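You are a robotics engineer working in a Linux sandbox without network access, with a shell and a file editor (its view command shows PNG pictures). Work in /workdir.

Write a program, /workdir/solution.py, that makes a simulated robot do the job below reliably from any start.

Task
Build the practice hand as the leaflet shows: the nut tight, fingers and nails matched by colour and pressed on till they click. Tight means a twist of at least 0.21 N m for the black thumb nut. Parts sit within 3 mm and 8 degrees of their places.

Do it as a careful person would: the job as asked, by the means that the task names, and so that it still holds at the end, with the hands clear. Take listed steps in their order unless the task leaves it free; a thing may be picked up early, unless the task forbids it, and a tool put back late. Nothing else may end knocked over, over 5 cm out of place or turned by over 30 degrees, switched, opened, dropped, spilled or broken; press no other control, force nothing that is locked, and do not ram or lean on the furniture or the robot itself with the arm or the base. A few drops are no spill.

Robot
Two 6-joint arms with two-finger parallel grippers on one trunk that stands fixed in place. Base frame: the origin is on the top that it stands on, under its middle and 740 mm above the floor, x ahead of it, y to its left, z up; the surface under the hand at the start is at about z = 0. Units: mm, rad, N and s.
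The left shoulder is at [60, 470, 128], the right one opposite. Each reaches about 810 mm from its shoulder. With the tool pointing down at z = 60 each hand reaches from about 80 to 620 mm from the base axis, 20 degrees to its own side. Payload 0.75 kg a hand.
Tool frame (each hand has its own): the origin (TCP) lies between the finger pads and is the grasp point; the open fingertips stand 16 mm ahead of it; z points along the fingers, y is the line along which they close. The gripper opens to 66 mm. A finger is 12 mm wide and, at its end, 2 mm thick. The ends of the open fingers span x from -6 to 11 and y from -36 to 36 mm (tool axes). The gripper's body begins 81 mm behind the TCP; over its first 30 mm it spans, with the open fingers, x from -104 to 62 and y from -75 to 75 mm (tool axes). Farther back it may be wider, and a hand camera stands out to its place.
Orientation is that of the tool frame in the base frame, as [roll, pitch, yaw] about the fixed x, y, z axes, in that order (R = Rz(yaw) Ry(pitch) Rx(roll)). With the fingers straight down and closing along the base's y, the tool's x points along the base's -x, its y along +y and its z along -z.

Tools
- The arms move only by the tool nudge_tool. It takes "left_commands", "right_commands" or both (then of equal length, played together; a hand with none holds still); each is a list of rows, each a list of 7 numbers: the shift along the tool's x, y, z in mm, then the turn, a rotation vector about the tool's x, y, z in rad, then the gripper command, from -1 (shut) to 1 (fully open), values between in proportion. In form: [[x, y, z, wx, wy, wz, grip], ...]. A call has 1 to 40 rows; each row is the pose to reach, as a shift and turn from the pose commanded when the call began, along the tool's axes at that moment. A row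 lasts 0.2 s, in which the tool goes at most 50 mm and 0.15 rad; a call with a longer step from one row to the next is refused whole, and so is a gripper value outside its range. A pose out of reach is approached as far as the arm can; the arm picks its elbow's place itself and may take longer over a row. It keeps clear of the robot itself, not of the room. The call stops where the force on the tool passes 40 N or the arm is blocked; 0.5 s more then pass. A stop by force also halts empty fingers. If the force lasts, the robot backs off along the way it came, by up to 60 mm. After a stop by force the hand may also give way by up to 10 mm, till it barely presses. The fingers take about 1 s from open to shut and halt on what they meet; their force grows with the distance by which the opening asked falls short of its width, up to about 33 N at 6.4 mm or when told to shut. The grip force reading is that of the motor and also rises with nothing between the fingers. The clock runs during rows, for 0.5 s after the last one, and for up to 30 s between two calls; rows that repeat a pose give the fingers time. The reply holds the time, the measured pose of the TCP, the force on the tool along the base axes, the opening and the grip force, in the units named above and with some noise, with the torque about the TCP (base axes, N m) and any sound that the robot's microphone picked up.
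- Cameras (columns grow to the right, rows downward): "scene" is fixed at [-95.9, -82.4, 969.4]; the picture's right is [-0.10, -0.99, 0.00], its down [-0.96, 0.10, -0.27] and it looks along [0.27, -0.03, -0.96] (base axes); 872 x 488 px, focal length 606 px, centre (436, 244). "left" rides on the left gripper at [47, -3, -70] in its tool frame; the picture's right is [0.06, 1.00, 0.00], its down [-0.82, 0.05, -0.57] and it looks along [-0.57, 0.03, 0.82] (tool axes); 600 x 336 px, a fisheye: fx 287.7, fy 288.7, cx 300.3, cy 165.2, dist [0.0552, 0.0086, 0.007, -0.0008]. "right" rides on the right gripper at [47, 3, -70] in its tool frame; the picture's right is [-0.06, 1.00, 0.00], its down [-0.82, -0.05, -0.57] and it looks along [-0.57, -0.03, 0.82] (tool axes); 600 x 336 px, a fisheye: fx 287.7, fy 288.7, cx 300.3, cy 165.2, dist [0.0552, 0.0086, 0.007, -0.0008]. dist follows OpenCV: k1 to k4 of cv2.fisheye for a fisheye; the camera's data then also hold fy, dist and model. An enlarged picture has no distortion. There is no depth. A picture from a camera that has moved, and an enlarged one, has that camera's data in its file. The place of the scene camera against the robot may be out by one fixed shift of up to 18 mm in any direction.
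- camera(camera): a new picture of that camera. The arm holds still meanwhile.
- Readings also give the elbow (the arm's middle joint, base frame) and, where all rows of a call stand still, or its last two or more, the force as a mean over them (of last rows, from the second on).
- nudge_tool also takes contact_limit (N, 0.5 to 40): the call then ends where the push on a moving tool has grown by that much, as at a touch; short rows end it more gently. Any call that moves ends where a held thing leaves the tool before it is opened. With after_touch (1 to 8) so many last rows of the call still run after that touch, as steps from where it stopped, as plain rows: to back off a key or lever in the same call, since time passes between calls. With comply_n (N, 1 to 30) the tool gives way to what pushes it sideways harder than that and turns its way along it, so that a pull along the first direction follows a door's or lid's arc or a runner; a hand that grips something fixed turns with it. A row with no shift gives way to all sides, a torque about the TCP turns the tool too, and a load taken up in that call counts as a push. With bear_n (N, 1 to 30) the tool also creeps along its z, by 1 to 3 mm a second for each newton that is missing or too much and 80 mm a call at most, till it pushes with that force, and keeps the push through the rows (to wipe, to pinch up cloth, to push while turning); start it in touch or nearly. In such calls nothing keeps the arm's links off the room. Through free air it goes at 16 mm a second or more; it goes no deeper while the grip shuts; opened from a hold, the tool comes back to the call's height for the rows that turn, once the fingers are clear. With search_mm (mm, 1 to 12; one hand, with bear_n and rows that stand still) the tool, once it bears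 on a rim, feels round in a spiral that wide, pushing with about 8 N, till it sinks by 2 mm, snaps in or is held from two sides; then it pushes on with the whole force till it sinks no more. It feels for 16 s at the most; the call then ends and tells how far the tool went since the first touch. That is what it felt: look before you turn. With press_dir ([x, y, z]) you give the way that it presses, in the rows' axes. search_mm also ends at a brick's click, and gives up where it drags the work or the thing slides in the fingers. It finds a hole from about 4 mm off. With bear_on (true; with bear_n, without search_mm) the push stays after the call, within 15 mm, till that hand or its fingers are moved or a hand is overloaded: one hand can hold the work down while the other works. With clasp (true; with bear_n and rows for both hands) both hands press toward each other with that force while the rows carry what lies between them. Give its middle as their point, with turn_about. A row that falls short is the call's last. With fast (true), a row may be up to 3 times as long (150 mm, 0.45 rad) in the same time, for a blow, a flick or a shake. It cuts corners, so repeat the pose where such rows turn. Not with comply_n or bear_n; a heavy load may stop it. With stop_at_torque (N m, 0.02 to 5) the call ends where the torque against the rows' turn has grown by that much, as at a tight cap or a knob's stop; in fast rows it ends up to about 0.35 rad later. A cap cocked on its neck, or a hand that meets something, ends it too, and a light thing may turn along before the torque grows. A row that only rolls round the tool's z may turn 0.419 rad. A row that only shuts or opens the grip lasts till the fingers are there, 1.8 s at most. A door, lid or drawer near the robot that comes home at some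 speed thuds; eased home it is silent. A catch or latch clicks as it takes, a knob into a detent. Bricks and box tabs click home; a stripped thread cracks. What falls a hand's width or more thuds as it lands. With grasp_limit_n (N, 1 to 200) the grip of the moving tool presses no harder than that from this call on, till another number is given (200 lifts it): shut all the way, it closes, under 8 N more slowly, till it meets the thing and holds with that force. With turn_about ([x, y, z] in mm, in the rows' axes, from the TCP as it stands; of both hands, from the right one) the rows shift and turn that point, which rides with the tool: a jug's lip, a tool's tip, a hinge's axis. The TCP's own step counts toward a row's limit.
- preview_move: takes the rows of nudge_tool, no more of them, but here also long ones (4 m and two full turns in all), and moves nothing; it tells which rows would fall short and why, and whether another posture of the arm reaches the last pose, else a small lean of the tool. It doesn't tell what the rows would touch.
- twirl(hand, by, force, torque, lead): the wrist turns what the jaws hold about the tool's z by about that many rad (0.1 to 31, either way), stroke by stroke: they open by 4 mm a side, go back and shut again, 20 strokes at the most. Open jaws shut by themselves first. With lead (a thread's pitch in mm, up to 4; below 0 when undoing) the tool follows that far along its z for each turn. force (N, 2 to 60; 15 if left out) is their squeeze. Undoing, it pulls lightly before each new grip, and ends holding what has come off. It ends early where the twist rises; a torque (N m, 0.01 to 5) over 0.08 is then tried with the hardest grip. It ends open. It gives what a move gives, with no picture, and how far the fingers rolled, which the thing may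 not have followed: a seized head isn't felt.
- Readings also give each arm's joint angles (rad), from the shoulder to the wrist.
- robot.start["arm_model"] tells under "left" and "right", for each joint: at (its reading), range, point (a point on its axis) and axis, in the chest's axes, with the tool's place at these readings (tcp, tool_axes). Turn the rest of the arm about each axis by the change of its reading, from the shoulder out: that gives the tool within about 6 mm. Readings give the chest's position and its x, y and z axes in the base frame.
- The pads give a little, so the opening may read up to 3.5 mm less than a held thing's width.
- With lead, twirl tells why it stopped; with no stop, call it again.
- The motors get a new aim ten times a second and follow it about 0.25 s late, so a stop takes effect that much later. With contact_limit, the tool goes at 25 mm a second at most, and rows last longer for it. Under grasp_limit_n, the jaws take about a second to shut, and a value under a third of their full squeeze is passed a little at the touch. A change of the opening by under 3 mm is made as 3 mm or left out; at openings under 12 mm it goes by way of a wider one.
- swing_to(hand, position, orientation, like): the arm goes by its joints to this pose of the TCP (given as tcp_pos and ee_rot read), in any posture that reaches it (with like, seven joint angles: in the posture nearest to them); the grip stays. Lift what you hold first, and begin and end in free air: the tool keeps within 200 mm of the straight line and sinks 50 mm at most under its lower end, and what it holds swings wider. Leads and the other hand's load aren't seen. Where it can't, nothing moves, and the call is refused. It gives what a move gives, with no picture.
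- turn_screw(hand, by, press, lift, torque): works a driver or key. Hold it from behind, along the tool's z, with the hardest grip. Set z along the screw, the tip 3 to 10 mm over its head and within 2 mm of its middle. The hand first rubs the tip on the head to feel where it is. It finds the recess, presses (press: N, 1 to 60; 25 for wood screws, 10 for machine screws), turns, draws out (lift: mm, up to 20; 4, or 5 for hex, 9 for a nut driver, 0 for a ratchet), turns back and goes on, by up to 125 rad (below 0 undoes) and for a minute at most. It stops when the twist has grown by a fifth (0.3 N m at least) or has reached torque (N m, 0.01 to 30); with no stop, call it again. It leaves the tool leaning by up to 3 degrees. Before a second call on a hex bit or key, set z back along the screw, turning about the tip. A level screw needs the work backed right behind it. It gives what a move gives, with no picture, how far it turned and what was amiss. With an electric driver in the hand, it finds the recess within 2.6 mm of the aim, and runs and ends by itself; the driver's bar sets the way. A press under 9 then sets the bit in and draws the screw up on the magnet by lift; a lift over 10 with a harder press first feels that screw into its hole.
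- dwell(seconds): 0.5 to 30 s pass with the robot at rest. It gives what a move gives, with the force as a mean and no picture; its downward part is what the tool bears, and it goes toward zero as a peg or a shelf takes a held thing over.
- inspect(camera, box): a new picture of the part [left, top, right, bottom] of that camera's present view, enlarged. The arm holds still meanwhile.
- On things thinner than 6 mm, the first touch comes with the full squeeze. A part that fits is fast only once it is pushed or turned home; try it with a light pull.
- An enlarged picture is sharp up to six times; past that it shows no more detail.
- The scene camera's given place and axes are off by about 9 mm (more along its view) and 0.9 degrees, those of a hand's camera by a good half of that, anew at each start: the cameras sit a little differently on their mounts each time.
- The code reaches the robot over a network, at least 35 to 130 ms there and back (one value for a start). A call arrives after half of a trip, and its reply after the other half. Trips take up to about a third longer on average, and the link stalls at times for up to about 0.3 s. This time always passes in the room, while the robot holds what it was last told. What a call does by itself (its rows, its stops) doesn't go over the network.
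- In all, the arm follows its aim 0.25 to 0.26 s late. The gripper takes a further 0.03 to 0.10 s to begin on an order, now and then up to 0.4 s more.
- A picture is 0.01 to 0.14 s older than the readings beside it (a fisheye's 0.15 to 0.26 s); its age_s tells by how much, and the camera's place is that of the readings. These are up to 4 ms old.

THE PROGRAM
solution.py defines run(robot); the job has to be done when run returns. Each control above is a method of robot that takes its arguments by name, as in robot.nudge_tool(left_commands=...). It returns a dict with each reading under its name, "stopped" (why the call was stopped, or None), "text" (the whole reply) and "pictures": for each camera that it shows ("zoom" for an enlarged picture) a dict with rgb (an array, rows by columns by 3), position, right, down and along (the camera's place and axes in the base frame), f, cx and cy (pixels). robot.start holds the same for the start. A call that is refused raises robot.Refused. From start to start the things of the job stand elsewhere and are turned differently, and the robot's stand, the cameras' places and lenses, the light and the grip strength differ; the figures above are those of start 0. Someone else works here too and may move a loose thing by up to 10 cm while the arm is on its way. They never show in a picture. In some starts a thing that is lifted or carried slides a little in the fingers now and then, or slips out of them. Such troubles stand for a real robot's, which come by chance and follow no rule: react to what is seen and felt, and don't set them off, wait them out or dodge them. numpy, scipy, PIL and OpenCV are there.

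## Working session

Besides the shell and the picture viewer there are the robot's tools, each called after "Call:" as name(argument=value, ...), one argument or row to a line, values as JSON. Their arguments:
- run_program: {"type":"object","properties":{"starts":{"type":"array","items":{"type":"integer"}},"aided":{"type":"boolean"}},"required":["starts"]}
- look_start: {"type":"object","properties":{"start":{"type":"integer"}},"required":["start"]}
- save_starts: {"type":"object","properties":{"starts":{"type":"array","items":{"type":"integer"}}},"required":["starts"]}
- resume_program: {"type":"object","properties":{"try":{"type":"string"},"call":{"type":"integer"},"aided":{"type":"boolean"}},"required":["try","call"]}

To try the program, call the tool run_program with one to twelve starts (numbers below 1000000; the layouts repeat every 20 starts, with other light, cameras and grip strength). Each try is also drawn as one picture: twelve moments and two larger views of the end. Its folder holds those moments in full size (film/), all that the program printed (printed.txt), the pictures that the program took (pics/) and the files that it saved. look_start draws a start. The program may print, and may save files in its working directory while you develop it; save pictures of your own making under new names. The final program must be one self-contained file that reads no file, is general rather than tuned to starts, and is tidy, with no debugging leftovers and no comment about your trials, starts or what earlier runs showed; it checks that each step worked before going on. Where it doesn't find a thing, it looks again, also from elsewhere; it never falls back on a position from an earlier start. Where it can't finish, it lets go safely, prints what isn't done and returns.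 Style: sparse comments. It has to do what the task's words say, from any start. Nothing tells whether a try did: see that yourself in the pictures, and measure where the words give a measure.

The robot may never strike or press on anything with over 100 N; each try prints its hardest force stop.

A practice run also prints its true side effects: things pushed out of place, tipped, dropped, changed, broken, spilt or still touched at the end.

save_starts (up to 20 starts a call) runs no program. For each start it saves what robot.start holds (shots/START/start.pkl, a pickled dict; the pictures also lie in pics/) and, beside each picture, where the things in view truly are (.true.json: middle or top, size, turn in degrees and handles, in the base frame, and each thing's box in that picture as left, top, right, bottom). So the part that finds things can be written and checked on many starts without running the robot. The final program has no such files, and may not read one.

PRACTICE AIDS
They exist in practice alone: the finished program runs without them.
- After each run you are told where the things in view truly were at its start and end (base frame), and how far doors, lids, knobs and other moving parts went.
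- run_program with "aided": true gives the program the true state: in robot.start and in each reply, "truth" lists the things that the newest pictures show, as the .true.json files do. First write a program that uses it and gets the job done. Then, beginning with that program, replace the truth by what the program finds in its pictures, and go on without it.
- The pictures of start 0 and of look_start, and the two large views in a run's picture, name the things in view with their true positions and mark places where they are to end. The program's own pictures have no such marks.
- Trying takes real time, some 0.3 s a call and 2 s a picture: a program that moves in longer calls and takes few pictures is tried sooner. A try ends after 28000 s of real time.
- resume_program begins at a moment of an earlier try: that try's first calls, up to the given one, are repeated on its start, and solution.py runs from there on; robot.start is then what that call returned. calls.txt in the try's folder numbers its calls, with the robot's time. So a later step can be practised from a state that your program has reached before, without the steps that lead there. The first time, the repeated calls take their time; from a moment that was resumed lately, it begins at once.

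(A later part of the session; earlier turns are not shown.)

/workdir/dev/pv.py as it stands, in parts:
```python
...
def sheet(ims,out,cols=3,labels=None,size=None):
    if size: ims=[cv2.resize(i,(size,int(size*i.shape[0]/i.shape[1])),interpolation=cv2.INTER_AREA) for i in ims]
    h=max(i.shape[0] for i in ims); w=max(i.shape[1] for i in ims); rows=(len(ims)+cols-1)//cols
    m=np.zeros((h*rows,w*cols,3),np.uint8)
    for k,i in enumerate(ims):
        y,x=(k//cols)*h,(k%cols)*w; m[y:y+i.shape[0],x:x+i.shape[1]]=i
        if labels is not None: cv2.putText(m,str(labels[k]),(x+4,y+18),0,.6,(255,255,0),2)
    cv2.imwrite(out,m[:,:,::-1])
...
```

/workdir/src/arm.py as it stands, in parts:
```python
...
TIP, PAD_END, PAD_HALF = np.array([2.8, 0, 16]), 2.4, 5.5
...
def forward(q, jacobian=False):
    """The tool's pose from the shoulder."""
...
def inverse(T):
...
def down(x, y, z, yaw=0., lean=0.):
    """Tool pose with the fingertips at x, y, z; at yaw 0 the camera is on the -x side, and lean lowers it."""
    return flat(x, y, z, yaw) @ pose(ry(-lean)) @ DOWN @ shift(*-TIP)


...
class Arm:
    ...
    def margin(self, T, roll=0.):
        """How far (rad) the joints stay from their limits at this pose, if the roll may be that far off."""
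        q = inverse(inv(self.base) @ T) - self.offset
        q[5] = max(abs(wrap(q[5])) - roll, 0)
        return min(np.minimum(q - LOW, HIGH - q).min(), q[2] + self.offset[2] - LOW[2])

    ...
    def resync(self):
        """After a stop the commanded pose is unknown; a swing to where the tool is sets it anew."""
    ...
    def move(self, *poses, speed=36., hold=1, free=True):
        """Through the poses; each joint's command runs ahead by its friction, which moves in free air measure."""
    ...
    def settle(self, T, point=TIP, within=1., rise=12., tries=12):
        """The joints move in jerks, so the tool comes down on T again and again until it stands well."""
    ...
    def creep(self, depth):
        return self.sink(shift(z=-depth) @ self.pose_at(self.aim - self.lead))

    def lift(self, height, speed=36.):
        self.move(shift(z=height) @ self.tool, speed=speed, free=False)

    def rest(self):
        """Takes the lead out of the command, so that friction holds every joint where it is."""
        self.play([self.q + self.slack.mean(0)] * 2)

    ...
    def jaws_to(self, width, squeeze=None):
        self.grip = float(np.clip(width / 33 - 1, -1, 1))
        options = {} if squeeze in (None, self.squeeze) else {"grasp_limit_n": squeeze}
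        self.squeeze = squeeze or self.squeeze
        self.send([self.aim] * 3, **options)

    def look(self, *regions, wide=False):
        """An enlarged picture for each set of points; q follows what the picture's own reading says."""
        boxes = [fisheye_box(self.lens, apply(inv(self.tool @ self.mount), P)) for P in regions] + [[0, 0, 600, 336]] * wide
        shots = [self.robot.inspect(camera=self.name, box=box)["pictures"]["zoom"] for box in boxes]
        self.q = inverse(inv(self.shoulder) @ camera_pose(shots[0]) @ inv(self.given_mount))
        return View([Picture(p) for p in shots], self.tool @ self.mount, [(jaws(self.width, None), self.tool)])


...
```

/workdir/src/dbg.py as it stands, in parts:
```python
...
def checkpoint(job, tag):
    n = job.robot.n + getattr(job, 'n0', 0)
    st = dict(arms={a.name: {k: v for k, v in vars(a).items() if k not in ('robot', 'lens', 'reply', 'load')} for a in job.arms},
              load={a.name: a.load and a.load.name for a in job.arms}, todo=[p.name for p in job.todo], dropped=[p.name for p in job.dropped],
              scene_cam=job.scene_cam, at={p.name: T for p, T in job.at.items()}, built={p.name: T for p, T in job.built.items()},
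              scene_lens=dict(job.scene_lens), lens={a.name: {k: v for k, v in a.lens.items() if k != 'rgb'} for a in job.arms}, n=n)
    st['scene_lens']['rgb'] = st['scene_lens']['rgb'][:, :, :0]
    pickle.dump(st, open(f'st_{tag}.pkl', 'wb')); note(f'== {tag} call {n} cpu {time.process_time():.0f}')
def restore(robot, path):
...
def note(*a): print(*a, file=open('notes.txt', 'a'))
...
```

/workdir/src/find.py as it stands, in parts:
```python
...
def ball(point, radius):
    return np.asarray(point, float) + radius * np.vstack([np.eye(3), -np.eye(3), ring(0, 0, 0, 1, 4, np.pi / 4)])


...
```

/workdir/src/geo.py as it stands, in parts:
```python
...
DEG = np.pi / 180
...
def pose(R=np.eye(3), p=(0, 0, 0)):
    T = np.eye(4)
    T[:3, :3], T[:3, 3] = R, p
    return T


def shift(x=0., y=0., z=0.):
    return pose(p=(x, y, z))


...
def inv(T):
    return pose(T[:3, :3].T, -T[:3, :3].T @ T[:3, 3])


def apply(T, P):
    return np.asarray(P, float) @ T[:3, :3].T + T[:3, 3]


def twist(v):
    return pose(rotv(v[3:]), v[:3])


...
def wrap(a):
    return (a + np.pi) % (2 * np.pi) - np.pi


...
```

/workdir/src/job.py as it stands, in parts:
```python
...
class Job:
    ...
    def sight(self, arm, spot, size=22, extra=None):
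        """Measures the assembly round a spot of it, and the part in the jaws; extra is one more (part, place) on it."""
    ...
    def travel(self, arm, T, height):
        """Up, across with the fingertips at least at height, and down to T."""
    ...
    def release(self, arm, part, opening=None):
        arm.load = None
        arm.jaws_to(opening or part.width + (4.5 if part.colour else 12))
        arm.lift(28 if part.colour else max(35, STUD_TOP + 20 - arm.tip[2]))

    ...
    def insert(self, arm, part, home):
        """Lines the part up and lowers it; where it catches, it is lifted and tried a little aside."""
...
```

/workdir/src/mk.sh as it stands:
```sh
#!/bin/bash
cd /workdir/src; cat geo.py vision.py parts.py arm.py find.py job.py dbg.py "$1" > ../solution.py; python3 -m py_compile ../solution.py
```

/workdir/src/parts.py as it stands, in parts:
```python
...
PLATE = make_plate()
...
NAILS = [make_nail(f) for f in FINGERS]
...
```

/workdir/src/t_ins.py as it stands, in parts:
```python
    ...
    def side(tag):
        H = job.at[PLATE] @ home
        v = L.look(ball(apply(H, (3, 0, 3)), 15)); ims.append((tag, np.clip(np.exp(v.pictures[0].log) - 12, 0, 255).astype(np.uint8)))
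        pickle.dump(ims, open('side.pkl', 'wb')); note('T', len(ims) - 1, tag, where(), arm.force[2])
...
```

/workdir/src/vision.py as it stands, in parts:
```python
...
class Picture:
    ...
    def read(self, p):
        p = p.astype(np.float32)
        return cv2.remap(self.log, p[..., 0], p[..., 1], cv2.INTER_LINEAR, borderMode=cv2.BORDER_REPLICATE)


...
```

Call:
resume_program(
  try="041_start9",
  call=410,
)

```text
start 9: the program ran to its end; ended at 895 s after 67 calls; force stops 0; side effects: ph nail green is still touched; picture: runs/042_start9/film.png
truly, at the start (base frame, mm): black trainer plate middle [231.0, -41.0, 44.0], turned -90.0 degrees; pink wrist block middle [110.0, 251.0, 18.0], turned -155.0 degrees; practice palm middle [275.0, 179.0, 19.0], turned -90.0 degrees; wrist washer middle [233.0, 94.0, 17.0], turned -90.0 degrees; black thumb nut middle [163.0, 93.0, 16.0], turned -90.0 degrees; practice thumb middle [287.0, -198.0, 16.0], turned 58.0 degrees; index finger middle [131.0, -207.0, 16.0], turned 24.0 degrees; middle finger middle [340.0, -211.0, 16.0], turned 8.0 degrees; ring finger middle [183.0, -209.0, 16.0], turned -8.0 degrees; little finger middle [235.0, -200.0, 16.0], turned -24.0 degrees; blue false nail middle [185.0, -304.0, 22.0], turned 58.0 degrees; green false nail middle [339.0, -302.0, 22.0], turned 24.0 degrees; yellow false nail middle [235.0, -302.0, 22.0], turned 8.0 degrees; orange false nail middle [288.0, -301.0, 22.0], turned -8.0 degrees; pink false nail middle [133.0, -304.0, 22.0], turned -24.0 degrees; teal face towel middle [375.0, 419.0, 22.0], its own corners [[468.0, 492.0, 5.0], [379.0, 391.0, 3.0], [439.0, 387.0, 14.0], [277.0, 532.0, 3.0]], 24% lying open
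truly, at the end (base frame, mm): black trainer plate middle [231.0, -42.0, 44.0], turned -89.0 degrees; pink wrist block middle [297.0, -42.0, 28.0], turned 90.0 degrees; practice palm middle [264.0, -33.0, 49.0], turned -89.0 degrees; wrist washer middle [315.0, -41.0, 61.0], turned -90.0 degrees; black thumb nut middle [315.0, -41.0, 69.0], turned 64.0 degrees; practice thumb middle [258.0, 23.0, 50.0], turned -89.0 degrees; index finger middle [184.0, 4.0, 50.0], turned -90.0 degrees; middle finger middle [340.0, -210.0, 16.0], turned 8.0 degrees; ring finger middle [183.0, -209.0, 16.0], turned -8.0 degrees; blue false nail middle [185.0, -304.0, 22.0], turned 58.0 degrees; green false nail middle [151.0, 21.0, 68.0], turned -90.0 degrees; yellow false nail middle [235.0, -302.0, 22.0], turned 8.0 degrees; orange false nail middle [288.0, -301.0, 22.0], turned -8.0 degrees; pink false nail middle [133.0, -303.0, 22.0], turned -24.0 degrees; hand parts board middle [234.0, -41.0, 11.0], turned -90.0 degrees; leaflet middle [496.0, -76.0, 133.0], turned -91.0 degrees
```

```bash
cd /workdir; cat > dev/side.py <<'E'
import pickle,sys; sys.path.insert(0,'/workdir/dev'); from pv import sheet
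I=pickle.load(open(sys.argv[1]+'/side.pkl','rb')); idx=eval(sys.argv[2]) if len(sys.argv)>2 else range(len(I))
sheet([I[k][1][110:490] for k in idx],'/workdir/v/a.png',int(sys.argv[3]) if len(sys.argv)>3 else 4,[f'{k} {I[k][0]}' for k in idx],int(sys.argv[4]) if len(sys.argv)>4 else 420)
E
grep -E "^T|picked|  #|STOP|EXC|^==|green nail" runs/042_start9/notes.txt | cut -c1-160; python3 dev/side.py runs/042_start9
```

```text
== watch call 413 cpu 0
  ov1 green nail 0.93 d [ 0.43 -0.05  0.31  1.21  1.58  0.14] edge 56/60
  ov3 green nail 0.97 d [ 0.01  0.02 -0.    0.56  0.02 -0.1 ] edge 57/59
T 0 hover [0.18 0.2  8.27] 5.1
T 1 creep [0.19 0.14 6.57] 6.9
T 2 creep [0.19 0.13 6.37] 6.7
T 3 creep [ 0.23 -0.01  6.08] 7.3
T 4 creep [ 0.4  -0.16  5.88] 10.5
T 5 creep [ 0.4  -0.16  5.58] 12.3
T 6 creep [0.41 0.03 4.98] 13.6
  ov5 green nail 0.97 d [-0.03  0.02 -0.09  0.53  0.14 -0.21] edge 58/60
  ov7 green nail 0.95 d [-0.01 -0.02 -0.02  0.12  0.06  0.05] edge 57/60
T 7 hover [ 0.35 -0.36  9.22] 4.4
T 8 creep [0.98 0.62 6.79] 6.8
T 9 creep [1.07 0.51 6.  ] 7.1
T 10 creep [1.03 0.51 5.8 ] 8.0
T 11 creep [1.03 0.47 5.6 ] 13.2
```

View /workdir/v/a.png

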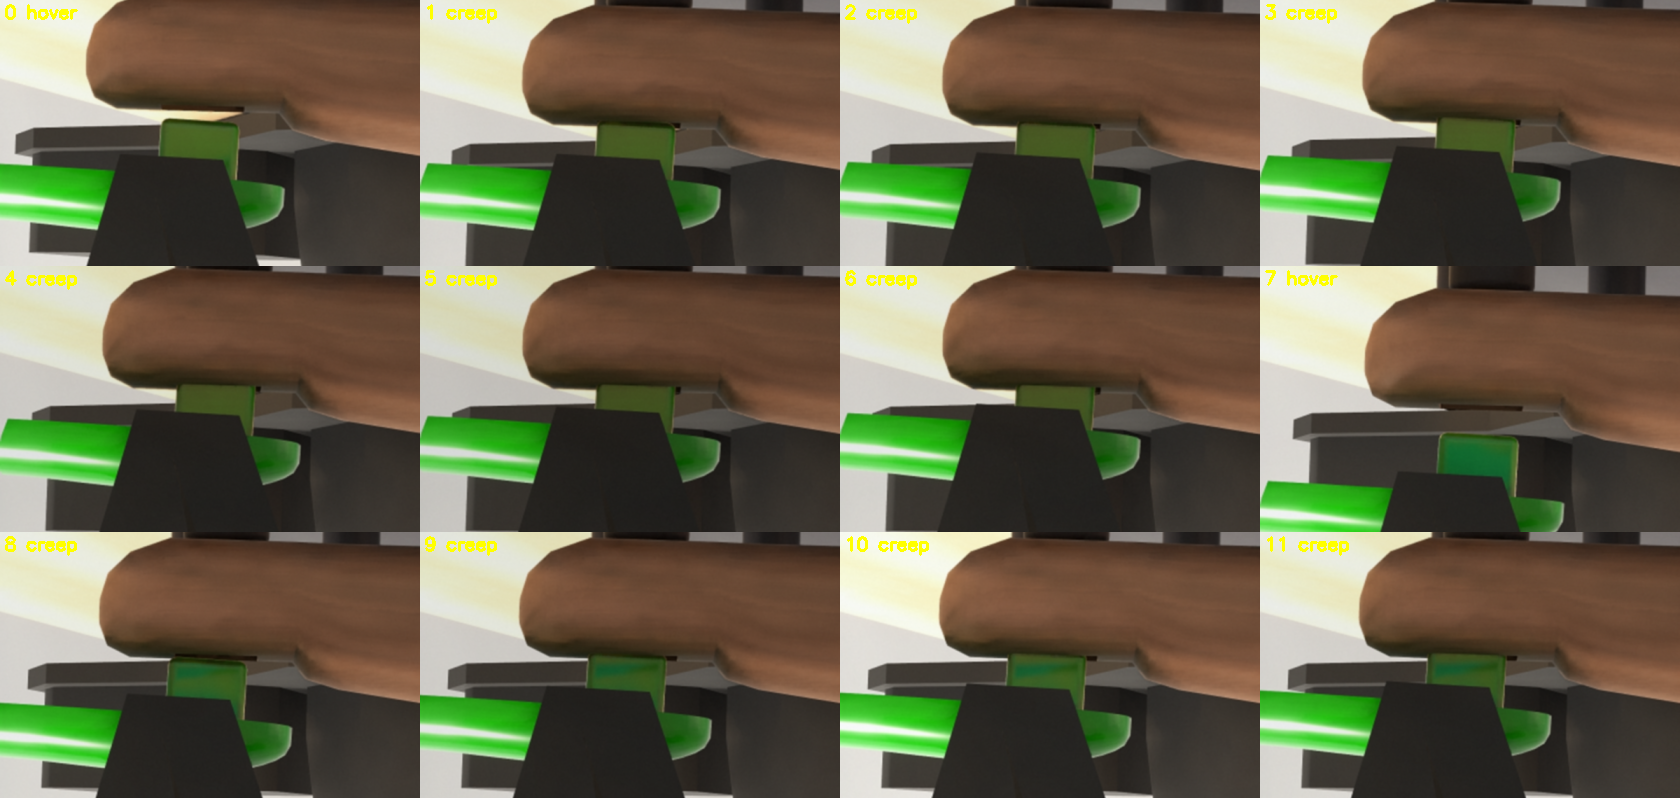

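```bash
cd /workdir; python3 - <<'E'
import pickle,sys,cv2,numpy as np; sys.path.insert(0,'/workdir/dev'); from pv import sheet
I=pickle.load(open('runs/042_start9/side.pkl','rb'))
sheet([cv2.resize((255*(I[k][1][200:400,170:450][::-1,::-1]/255.)**.7).astype(np.uint8),None,fx=2,fy=2,interpolation=cv2.INTER_CUBIC) for k in (0,1,3,6,8,11)],'v/a.png',3,[0,1,3,6,8,11])
E
```

```text
(no output)
```

View /workdir/v/a.png

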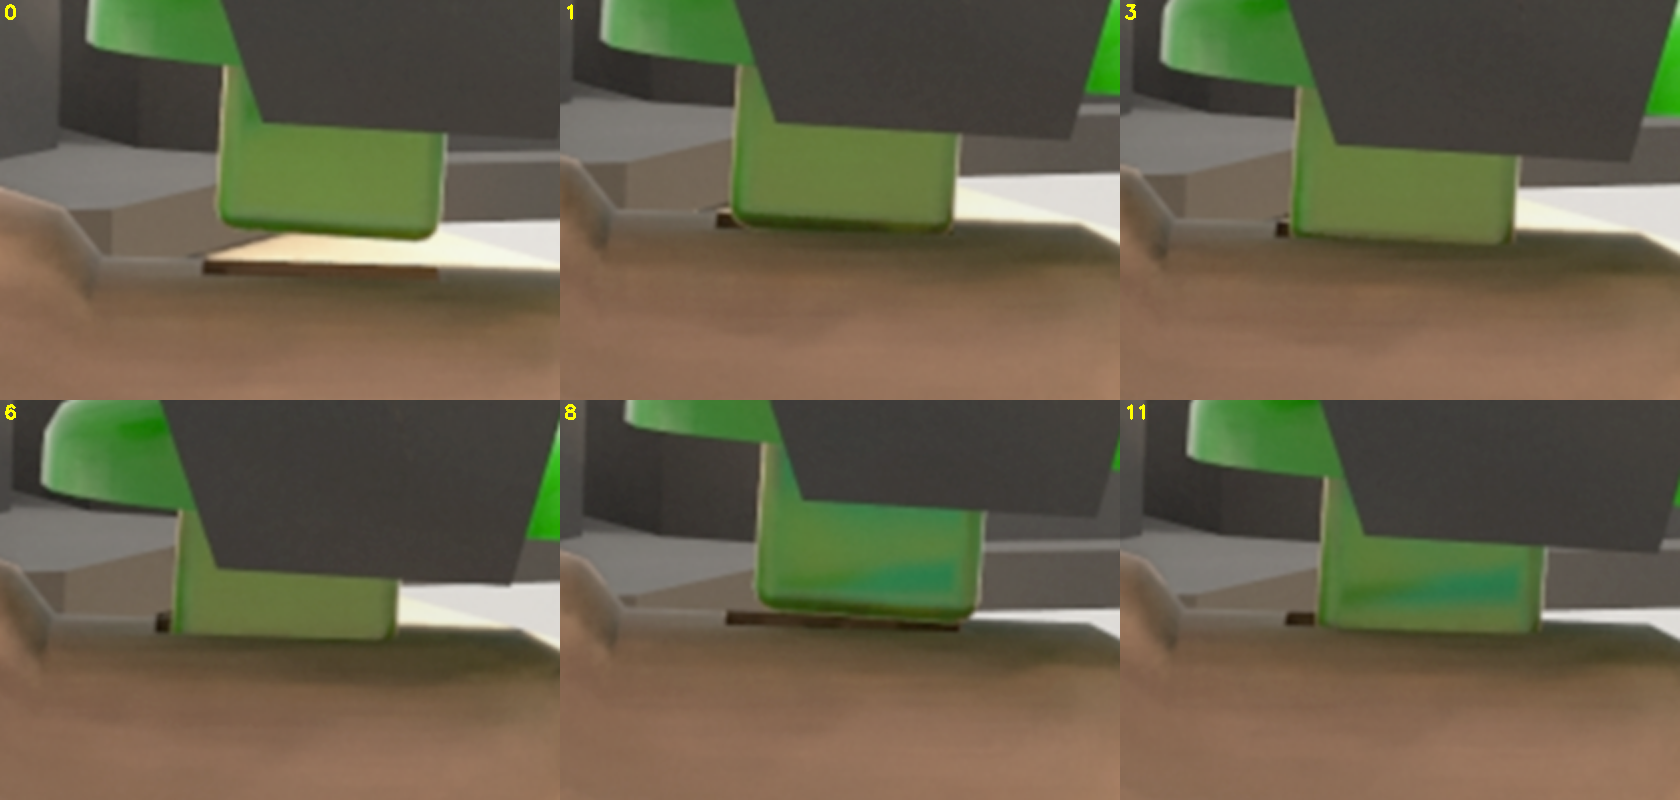

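```bash
cd /workdir/src; cat > t_ins.py <<'E'
def test(robot):
    job = restore(robot, '/workdir/runs/042_start9/st_watch.pkl'); arm = job.right; part = NAILS[1]; L = job.left
    home = job.home(part); mouth = home[:3, 3]
    def where(): return apply(inv(job.at[PLATE] @ home) @ arm.tool @ arm.held, (0, 0, -6)) + [0, 0, 6]
    ims = []
    def side(tag):
        H = job.at[PLATE] @ home
        v = L.look(ball(apply(H, (3, 0, 3)), 15)); ims.append((tag, np.clip(np.exp(v.pictures[0].log) - 12, 0, 255).astype(np.uint8)[::-1, ::-1]))
        pickle.dump(ims, open('side.pkl', 'wb')); note('T', len(ims) - 1, tag, where(), arm.force[2], arm.width, ((arm.aim - arm.q - arm.lead) * 1000).round())
    for trial in range(5):
        for clear, within in ((10, None), (2.5, 1), (2.5, .3)):
            seat = job.at[PLATE] @ home @ inv(arm.held); point = apply(arm.held, (0, 0, -6))
            hover = shift(z=6 + clear) @ seat
            if within: arm.settle(hover, point, within, tries=20)
            else: job.travel(arm, hover, 112)
            if within != .3: job.sight(arm, mouth)
        while where()[2] > 6.2 and arm.force[2] < 9: arm.creep(1.2)
        note('T touch', where())
        if np.abs(where()[:2]).max() < .4: break
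        arm.lift(14, 4); arm.resync()
    for _ in range(14):
        arm.creep(2); side('creep')
        if arm.force[2] > 32 or arm.clicked: break
    arm.rest(); side('rest'); job.release(arm, part); side('free')
    checkpoint(job, 'in')
E
./mk.sh t_ins.py
```

```text
(no output)
```

Call:
resume_program(
  try="042_start9",
  call=413,
)

```text
start 9: the program ran to its end; ended at 916 s after 92 calls; force stops 0; side effects: none; picture: runs/043_start9/film.png
truly, at the start (base frame, mm): black trainer plate middle [231.0, -41.0, 44.0], turned -90.0 degrees; pink wrist block middle [110.0, 251.0, 18.0], turned -155.0 degrees; practice palm middle [275.0, 179.0, 19.0], turned -90.0 degrees; wrist washer middle [233.0, 94.0, 17.0], turned -90.0 degrees; black thumb nut middle [163.0, 93.0, 16.0], turned -90.0 degrees; practice thumb middle [287.0, -198.0, 16.0], turned 58.0 degrees; index finger middle [131.0, -207.0, 16.0], turned 24.0 degrees; middle finger middle [340.0, -211.0, 16.0], turned 8.0 degrees; ring finger middle [183.0, -209.0, 16.0], turned -8.0 degrees; little finger middle [235.0, -200.0, 16.0], turned -24.0 degrees; blue false nail middle [185.0, -304.0, 22.0], turned 58.0 degrees; green false nail middle [339.0, -302.0, 22.0], turned 24.0 degrees; yellow false nail middle [235.0, -302.0, 22.0], turned 8.0 degrees; orange false nail middle [288.0, -301.0, 22.0], turned -8.0 degrees; pink false nail middle [133.0, -304.0, 22.0], turned -24.0 degrees; teal face towel middle [375.0, 419.0, 22.0], its own corners [[468.0, 492.0, 5.0], [379.0, 391.0, 3.0], [439.0, 387.0, 14.0], [277.0, 532.0, 3.0]], 24% lying open
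truly, at the end (base frame, mm): black trainer plate middle [231.0, -41.0, 44.0], turned -90.0 degrees; pink wrist block middle [298.0, -41.0, 28.0], turned 90.0 degrees; practice palm middle [265.0, -33.0, 49.0], turned -90.0 degrees; wrist washer middle [316.0, -41.0, 61.0], turned -91.0 degrees; black thumb nut middle [316.0, -41.0, 69.0], turned 63.0 degrees; practice thumb middle [259.0, 24.0, 50.0], turned -90.0 degrees; index finger middle [184.0, 6.0, 50.0], turned -90.0 degrees; middle finger middle [340.0, -210.0, 16.0], turned 8.0 degrees; ring finger middle [183.0, -208.0, 16.0], turned -8.0 degrees; blue false nail middle [185.0, -303.0, 22.0], turned 58.0 degrees; green false nail middle [153.0, 21.0, 56.0], turned -90.0 degrees; orange false nail middle [288.0, -301.0, 22.0], turned -8.0 degrees; pink false nail middle [133.0, -303.0, 22.0], turned -24.0 degrees; hand parts board middle [234.0, -41.0, 11.0], turned -90.0 degrees; leaflet middle [496.0, -76.0, 133.0], turned -91.0 degrees; teal face towel middle [375.0, 419.0, 22.0], its own corners [[468.0, 492.0, 5.0], [379.0, 391.0, 3.0], [439.0, 387.0, 14.0], [277.0, 532.0, 3.0]], 24% lying open
```

```bash
cd /workdir; grep -E "^T|picked|  #|STOP|EXC|^==" runs/043_start9/notes.txt | cut -c1-160; python3 dev/side.py runs/043_start9
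```

```text
T touch [1.27 0.27 6.6 ]
T touch [1.03 0.3  6.24]
T touch [0.14 0.15 6.1 ]
T 0 creep [0.14 0.15 6.  ] 9.6 14.0 [-1.  4.  3.  1. -6. -1.]
T 1 creep [-0.12 -0.03  5.41] 12.1 14.0 [ 0.  7.  3.  0. -7.  1.]
T 2 creep [-0.12 -0.03  5.31] 13.8 14.0 [  0.   9.   6.   0. -12.   1.]
T 3 creep [ 0.28 -0.13  4.62] 17.2 14.0 [  0.  11.   8.  -2. -14.   2.]
T 4 creep [ 0.42 -0.23  3.53] 16.3 14.0 [ -0.  13.   7.  -1. -13.   2.]
T 5 creep [ 0.43 -0.36  3.43] 18.1 14.0 [ -1.  16.   9.   0. -16.   1.]
T 6 creep [ 0.43 -0.43  3.34] 21.3 14.0 [ -1.  20.   8.   1. -17.   1.]
T 7 creep [ 0.64 -0.67  2.96] 22.8 14.0 [ -1.  24.   7.   0. -15.   1.]
T 8 creep [ 0.63 -0.73  2.87] 22.3 14.0 [ -1.  28.   6.   1. -16.   1.]
T 9 creep [ 0.67 -0.83  2.77] 24.3 14.0 [ -2.  30.  10.   1. -21.   1.]
T 10 creep [ 0.7  -0.95  2.59] 28.2 14.0 [ -1.  36.   6.   0. -18.   1.]
T 11 creep [ 0.74 -1.08  2.6 ] 30.3 14.0 [ -1.  39.   7.   1. -21.   1.]
T 12 creep [ 0.73 -1.22  2.51] 31.0 14.0 [ -1.  42.  10.  -1. -25.   3.]
T 13 creep [ 0.72 -1.29  2.51] 34.3 14.0 [ -1.  46.  10.  -1. -26.   3.]
T 14 rest [ 0.87 -1.09  2.61] -4.4 14.0 [ -2. -11.  -6.   2.   3.  -3.]
T 15 free [ 1.25 -0.07 22.34] -7.3 20.2 [ -6. -40. -10.   6.   4.  -7.]
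== in call 505 cpu 12
```

View /workdir/v/a.png

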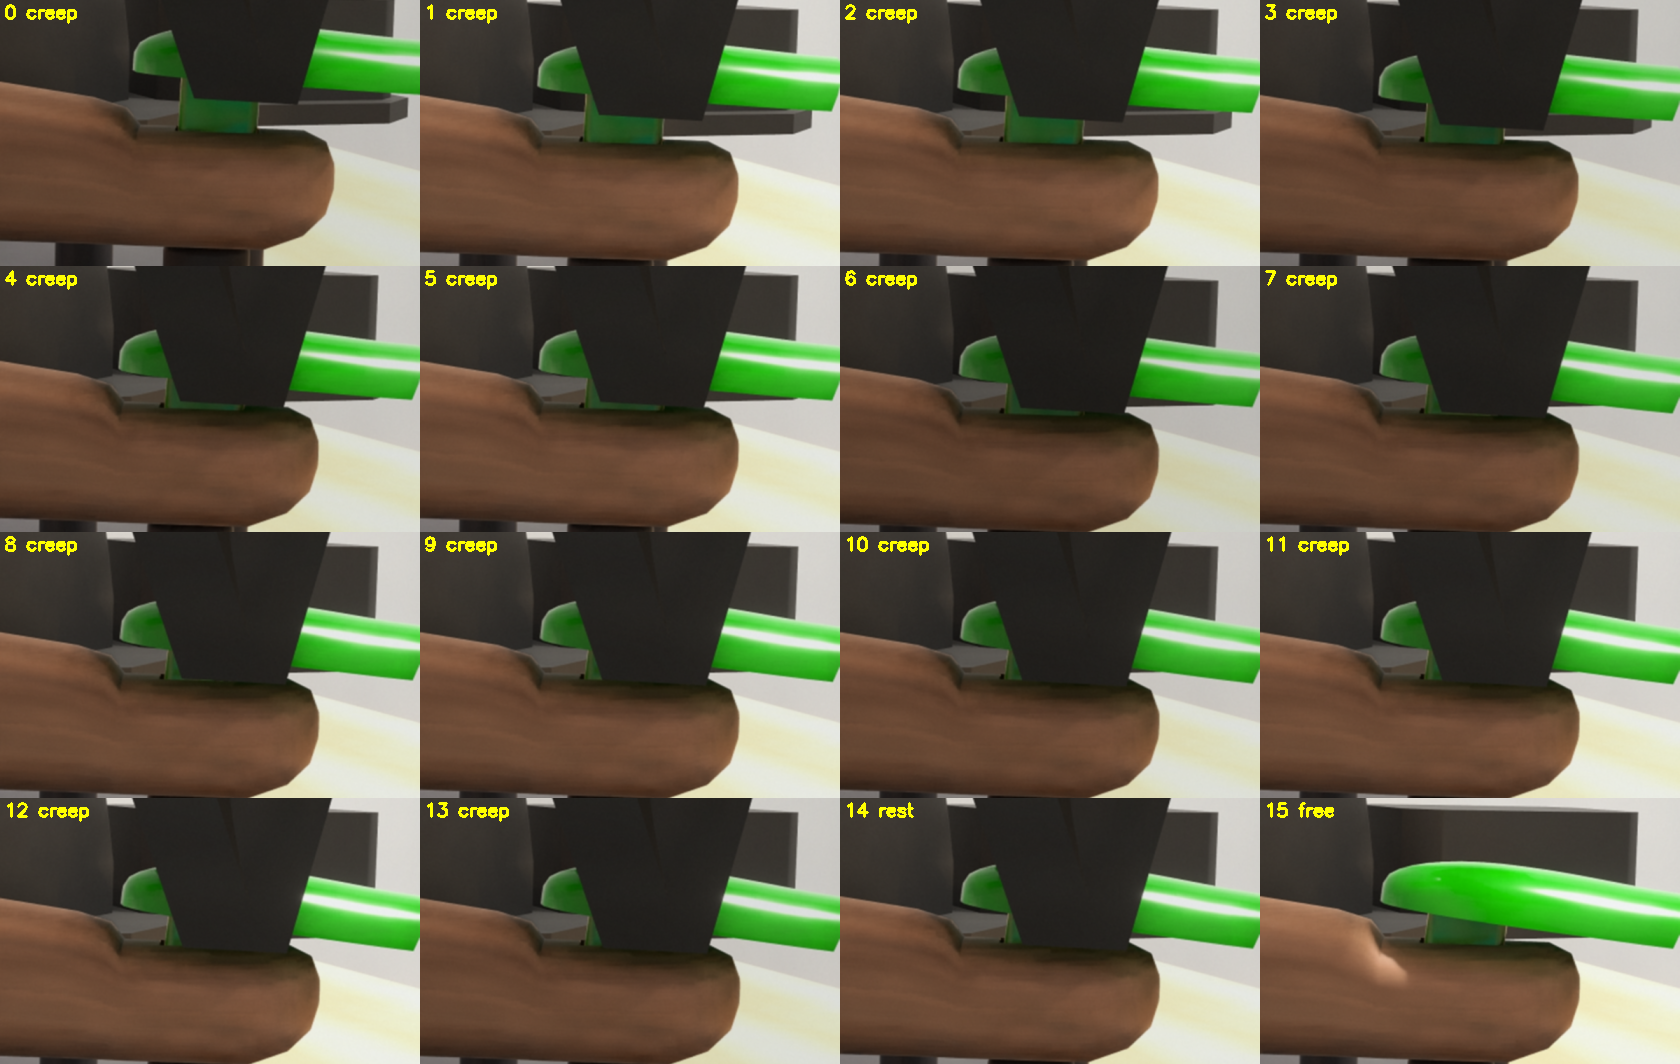

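```bash
cd /workdir/src; cat > t_prs.py <<'E'
def test(robot):
    job = restore(robot, '/workdir/runs/043_start9/st_in.pkl'); arm = job.right; part = NAILS[1]; L = job.left
    home = job.home(part)
    def where(): return apply(inv(job.at[PLATE] @ home), arm.tip) - [0, 0, PAD_END + 5.4]
    ims = []
    def side(tag):
        H = job.at[PLATE] @ home
        v = L.look(ball(apply(H, (3, 0, 3)), 15)); ims.append((tag, np.clip(np.exp(v.pictures[0].log) - 12, 0, 255).astype(np.uint8)[::-1, ::-1]))
        pickle.dump(ims, open('side.pkl', 'wb')); note('T', len(ims) - 1, tag, where(), arm.force[2], arm.width, ((arm.aim - arm.q - arm.lead) * 1000).round())
    H = job.at[PLATE] @ home
    L.move(H @ down(0, -85, 6, np.pi / 2, 50 * DEG))
    T = lambda z: job.at[PLATE] @ home @ down(-.5, 0, z + PAD_END + 5.4, np.pi / 2)
    note('T margin', arm.margin(T(0)))
    arm.move(T(25)); job.sight(arm, home[:3, 3], 40); arm.jaws_to(0)
    arm.settle(T(7), within=.5); side('hover')
    while where()[2] > 4 and arm.force[2] < 9: arm.creep(1.2)
    for _ in range(14):
        arm.creep(2); side('creep')
        if arm.force[2] > 35 or arm.clicked: break
    arm.rest(); arm.lift(20); side('free')
E
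./mk.sh t_prs.py
```

```text
(no output)
```

Call:
resume_program(
  try="043_start9",
  call=505,
)

```text
start 9: the program ran to its end; ended at 958 s after 35 calls; force stops 0; side effects: none; picture: runs/044_start9/film.png
truly, at the start (base frame, mm): black trainer plate middle [231.0, -41.0, 44.0], turned -90.0 degrees; pink wrist block middle [110.0, 251.0, 18.0], turned -155.0 degrees; practice palm middle [275.0, 179.0, 19.0], turned -90.0 degrees; wrist washer middle [233.0, 94.0, 17.0], turned -90.0 degrees; black thumb nut middle [163.0, 93.0, 16.0], turned -90.0 degrees; practice thumb middle [287.0, -198.0, 16.0], turned 58.0 degrees; index finger middle [131.0, -207.0, 16.0], turned 24.0 degrees; middle finger middle [340.0, -211.0, 16.0], turned 8.0 degrees; ring finger middle [183.0, -209.0, 16.0], turned -8.0 degrees; little finger middle [235.0, -200.0, 16.0], turned -24.0 degrees; blue false nail middle [185.0, -304.0, 22.0], turned 58.0 degrees; green false nail middle [339.0, -302.0, 22.0], turned 24.0 degrees; yellow false nail middle [235.0, -302.0, 22.0], turned 8.0 degrees; orange false nail middle [288.0, -301.0, 22.0], turned -8.0 degrees; pink false nail middle [133.0, -304.0, 22.0], turned -24.0 degrees; teal face towel middle [375.0, 419.0, 22.0], its own corners [[468.0, 492.0, 5.0], [379.0, 391.0, 3.0], [439.0, 387.0, 14.0], [277.0, 532.0, 3.0]], 24% lying open
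truly, at the end (base frame, mm): black trainer plate middle [231.0, -41.0, 44.0], turned -90.0 degrees; pink wrist block middle [298.0, -41.0, 28.0], turned 90.0 degrees; practice palm middle [265.0, -32.0, 49.0], turned -90.0 degrees; wrist washer middle [316.0, -40.0, 61.0], turned -91.0 degrees; black thumb nut middle [316.0, -40.0, 69.0], turned 63.0 degrees; practice thumb middle [259.0, 24.0, 50.0], turned -90.0 degrees; index finger middle [184.0, 6.0, 50.0], turned -90.0 degrees; middle finger middle [340.0, -210.0, 16.0], turned 8.0 degrees; ring finger middle [183.0, -208.0, 16.0], turned -8.0 degrees; green false nail middle [153.0, 22.0, 54.0], turned -90.0 degrees; orange false nail middle [288.0, -301.0, 22.0], turned -8.0 degrees; pink false nail middle [133.0, -303.0, 22.0], turned -24.0 degrees; hand parts board middle [234.0, -41.0, 11.0], turned -90.0 degrees; leaflet middle [496.0, -76.0, 133.0], turned -91.0 degrees; teal face towel middle [375.0, 419.0, 22.0], its own corners [[468.0, 492.0, 5.0], [379.0, 391.0, 3.0], [439.0, 387.0, 14.0], [277.0, 532.0, 3.0]], 24% lying open
```

```bash
cd /workdir; grep -E "^T|picked|  #|STOP|EXC|^==" runs/044_start9/notes.txt | cut -c1-160; python3 dev/side.py runs/044_start9
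```

```text
T margin 0.1034525538298503
STOP 2 nudge_tool stopped in row 33 (right hand): the arm was blocked (hand on the other arm); the commanded pose is now the mea
T 0 hover [-0.57  0.11  6.34] 4.9 0.0 [ 0.  1. -3. -1.  3.  2.]
T 1 creep [0.03 0.49 3.15] 4.9 0.0 [-1.  4. -5. -0.  4.  0.]
T 2 creep [0.03 0.48 2.75] 11.6 0.0 [-1.  6. -2. -0. -1.  0.]
T 3 creep [-0.08  0.2   2.75] 14.3 0.0 [-1.  7.  2. -0. -5.  0.]
T 4 creep [ 0.02 -0.58  2.69] 17.8 0.0 [-1.  9.  5.  1. -7. -0.]
T 5 creep [ 0.01 -0.65  2.6 ] 18.7 0.0 [-1. 14.  4.  2. -6.  1.]
T 6 creep [-0.08 -0.72  2.61] 19.5 0.0 [-1. 17.  5.  2. -9.  1.]
T 7 creep [-0.12 -0.89  2.53] 22.0 0.0 [ -1.  20.   6.   2. -11.   1.]
T 8 creep [-0.18 -1.06  2.54] 21.3 0.0 [ -1.  23.   8.   2. -14.   1.]
T 9 creep [-0.26 -1.17  2.47] 22.9 0.0 [ -1.  28.   6.   2. -13.   1.]
  # 31 nudge_tool heard: snap
T 10 creep [-0.69 -0.81  0.98] 19.9 0.0 [-1. 34. -2.  4. -5. -1.]
T 11 free [-1.19  0.77 12.64] -5.1 0.0 [ -2. -36. -15.   4.   9.  -6.]
```

View /workdir/v/a.png

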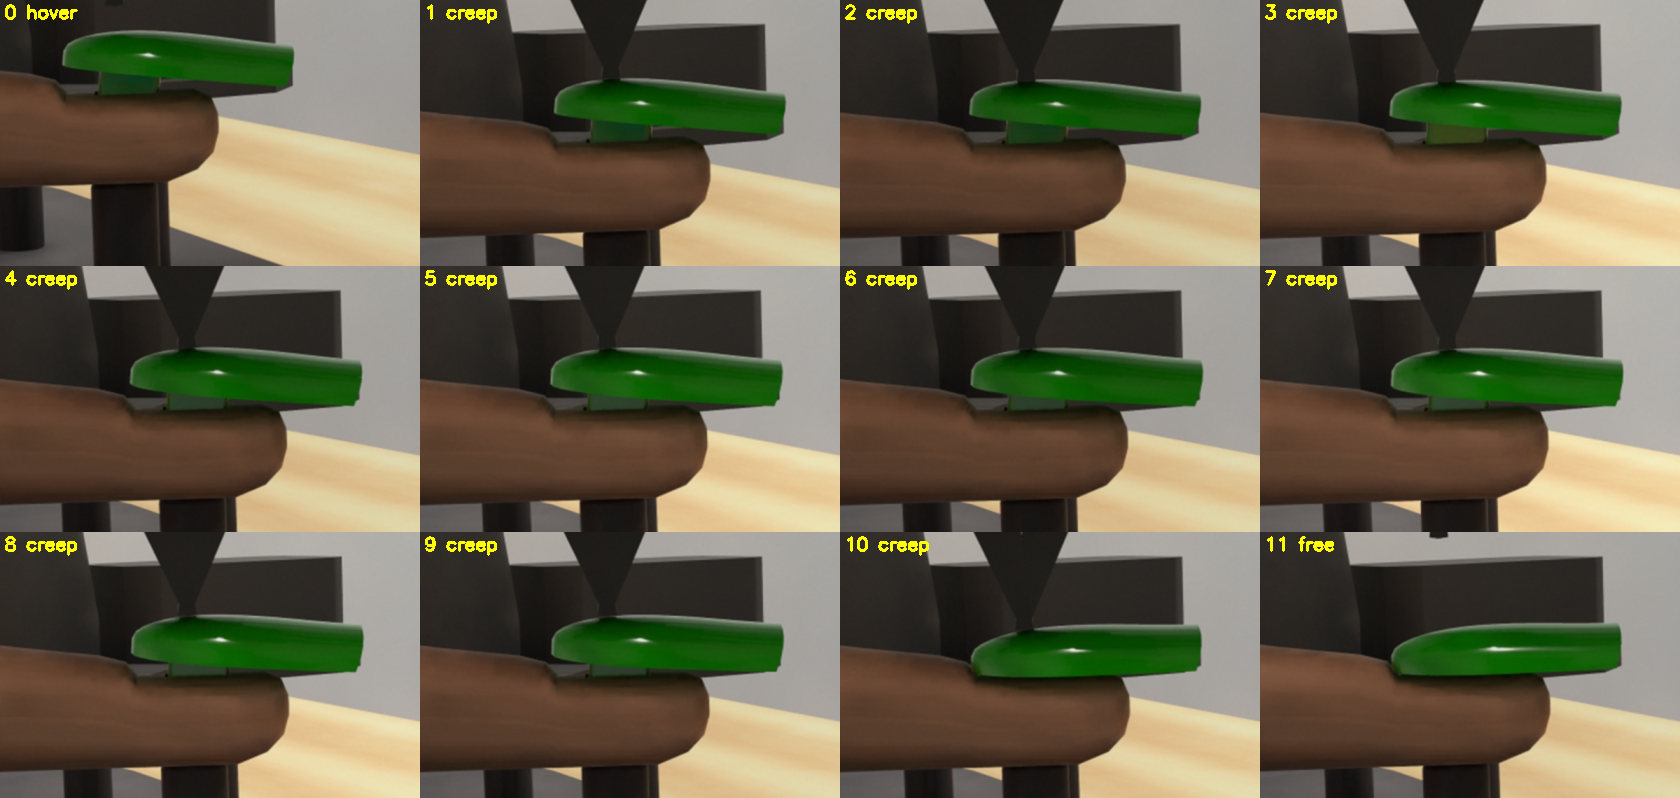

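```bash
cd /workdir; cat > dev/k3.py <<'E'
import pickle,sys,numpy as np
src=''.join(open(f'/workdir/src/{n}.py').read() for n in ('geo','vision','parts','arm')); exec(src)
np.set_printoptions(precision=1,suppress=True,linewidth=200)
st=pickle.load(open(sys.argv[1],'rb')); L=pickle.load(open(sys.argv[2]+'/log.pkl','rb')); a,b=map(int,sys.argv[3:5])
sh=shift(60,-470,128); A=forward(st['arms']['right']['aim']); q0=None
for i,(n,k,o) in enumerate(L):
    if n=='nudge_tool' and 'right_commands' in k:
        A=A@twist(np.array(k['right_commands'][-1][:6])); aim=inverse(A)
        q=inverse(inv(sh)@pose(Rot.from_euler('xyz',o['right_ee_rot']).as_matrix(),o['right_tcp_pos']))
        if a<=i<=b:
            if q0 is None: q0=q
            print(i,len(k['right_commands']),(q-q0)*1000,wrap(aim-q)*1000,apply(sh@forward(q),TIP))
E
python3 dev/k3.py runs/042_start9/st_watch.pkl runs/043_start9 8 62
```

```text
8 10 [0. 0. 0. 0. 0. 0.] [ 3.3 -9.8  1.8 -6.1 -4.7  6.9] [162.6  16.6  58.3]
12 10 [  0.7 -10.8  24.1  -1.7 -18.6  -7.1] [  4.  -10.2  -2.7  -6.8  -1.5   9.2] [162.1  14.3  56.7]
13 10 [  1.5 -10.6  20.5  -4.6 -14.2  -3.8] [  3.5 -10.7  -1.3  -4.8  -3.9   7.6] [162.4  14.4  57.7]
14 10 [  1.  -11.2  17.9  -5.  -16.4  -4.4] [  3.9 -10.7   0.9  -4.   -2.    8.2] [162.9  15.6  58.7]
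15 10 [  2.  -11.4  18.   -3.9 -12.7   3.3] [  3.1 -10.7   1.7  -4.3  -4.9   0.8] [162.1  14.9  58.8]
16 2 [  3.1 -10.7  17.1  -2.5 -14.8   4.1] [  1.9 -10.2   4.8  -5.8  -6.1   0.2] [161.4  15.8  58.7]
17 2 [  4.5 -10.8  19.7  -4.  -15.    3.9] [ 0.6 -9.   4.4 -4.3 -9.3  0.5] [160.9  15.1  58. ]
18 2 [  3.7 -10.5  20.1  -2.  -16.2   3.8] [  1.3  -8.2   6.1  -6.3 -11.3   0.8] [160.8  15.3  57.7]
19 2 [  5.3 -10.6  24.3  -6.7 -21.4   3.7] [-0.2 -6.9  4.1 -1.7 -9.5  1. ] [161.   15.2  56.6]
20 2 [  5.3 -10.5  24.5  -6.7 -21.6   3.7] [ -0.2  -5.8   6.1  -1.7 -12.5   1.1] [161.   15.2  56.5]
21 7 [  6.8 -11.   -1.9  -8.2  17.2   0.9] [ -2.5 -41.6  -9.8   1.    6.   -0.8] [160.6  14.6  64.4]
22 2 [  2.3 -11.5   6.5  -1.5   7.2  -4.6] [ -2.1 -36.6  -0.3   1.4  -4.8  -1.9] [161.3  14.1  62.2]
26 10 [  3.3 -12.1  22.   -6.4 -16.8  -1.6] [  2.1 -15.4   7.1  -2.2 -12.3   1.2] [161.9  14.7  58. ]
30 10 [  3.  -21.9  39.   -5.8 -36.8  -1.5] [  1.6 -13.    2.   -2.6  -5.7  -1.2] [161.8  14.7  57.9]
31 10 [  1.2 -22.8  39.5  -5.6 -35.7  -5.5] [  2.9 -12.1   0.5  -2.5  -5.6   0.7] [162.6  14.2  58.2]
32 10 [  0.4 -23.6  37.8  -4.1 -35.8  -9.8] [  4.  -10.7   0.9  -3.7  -4.9   5. ] [162.8  14.8  59.1]
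33 10 [  2.8 -22.6  38.7  -7.6 -34.6  -6.4] [  2.4 -10.8  -0.4  -0.7  -5.4   3.8] [162.2  14.3  58.4]
34 10 [  2.1 -23.1  37.8  -3.1 -36.4  -6.3] [  2.6 -10.   -0.4  -4.   -3.5   4.1] [161.8  15.1  58.8]
35 10 [  0.4 -24.2  44.6  -4.2 -42.1 -10.4] [ 4.3 -8.3 -7.5 -3.9  3.2  8.6] [162.7  14.2  57.4]
36 10 [  2.1 -22.6  35.8  -5.8 -33.1  -5.7] [ 3.3 -8.8 -2.5 -2.7 -2.   6.3] [162.3  14.8  59.2]
37 2 [  2.7 -22.7  36.6  -5.8 -33.9  -7.1] [ 2.7 -7.5 -1.1 -2.8 -4.5  7.8] [162.   14.8  59. ]
38 2 [  4.3 -23.1  41.1  -6.4 -39.9  -5. ] [ 1.1 -6.  -3.5 -2.2 -1.9  5.9] [161.3  15.   57.9]
39 2 [  4.3 -22.4  41.   -6.4 -40.4  -4.9] [ 1.  -5.5 -1.2 -2.2 -4.6  6. ] [161.3  15.1  57.6]
40 2 [  4.5 -22.2  43.   -6.4 -42.7  -4.6] [ 0.9 -4.6 -1.1 -2.2 -5.7  5.8] [161.2  15.   56.9]
41 2 [  4.5 -21.5  42.9  -6.4 -43.2  -4.6] [ 0.8 -4.   1.1 -2.3 -8.4  5.9] [161.2  15.1  56.6]
42 2 [  4.7 -21.9  44.9  -6.5 -44.9  -4.3] [  0.7  -2.5   1.2  -2.3 -10.1   5.8] [161.1  14.9  56.2]
43 7 [  8.6 -20.3  12.9 -11.6  -0.3  -1.2] [ -5.  -43.2  -6.5   4.2   1.8  -2.5] [160.4  14.7  64.7]
44 2 [  3.4 -21.7  15.9  -3.6  -7.4  -8.1] [ -2.6 -36.    3.8   2.8  -7.3   0.9] [161.4  15.2  64.5]
48 10 [  2.9 -22.1  30.   -4.7 -32.2  -6.5] [ 2.6 -8.   2.1 -2.8 -2.8  6.8] [162.   16.4  60.6]
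49 10 [  1.9 -21.8  35.4  -2.5 -33.3  -7.7] [ 3.2 -7.7 -0.7 -4.8 -2.4  8.3] [161.8  15.   58.9]
53 10 [  2.9 -22.4  39.6  -4.6 -36.3  -5. ] [ 2.2 -8.1 -2.7 -3.6 -0.7  6.1] [161.6  14.5  58. ]
54 10 [  2.3 -22.5  35.7  -6.  -34.   -4.5] [ 2.3 -8.   0.1 -2.  -2.3  5. ] [162.3  15.   59.2]
55 10 [  1.7 -21.   31.6  -4.7 -30.8  -6.5] [ 2.7 -9.4  5.  -2.4 -5.8  6.1] [162.4  15.4  59.6]
56 10 [  1.3 -20.8  37.1  -2.  -34.2  -8.2] [  3.2 -10.3   2.5  -4.8  -4.5   8. ] [161.9  14.6  57.9]
57 2 [  1.4 -22.   43.3  -2.6 -41.1  -7.7] [ 3.1 -7.9 -1.6 -4.3 -0.9  7.6] [161.9  14.3  56.7]
58 2 [  2.4 -22.8  45.4  -5.2 -43.7  -5. ] [ 2.1 -6.  -1.5 -1.8 -1.6  5. ] [161.9  14.4  56.5]
59 2 [  2.7 -21.5  44.3  -5.2 -43.9  -4.6] [ 1.8 -6.1  1.8 -1.8 -4.8  4.8] [161.8  14.7  56.2]
60 2 [  2.7 -21.4  44.5  -5.2 -44.1  -4.6] [  1.8  -4.3   5.2  -1.9 -10.    5. ] [161.8  14.7  56.1]
62 2 [  1.9 -22.2  47.9  -4.8 -49.   -6.3] [  2.6  -1.5   5.3  -2.3 -10.6   7. ] [162.1  14.7  55.5]
```

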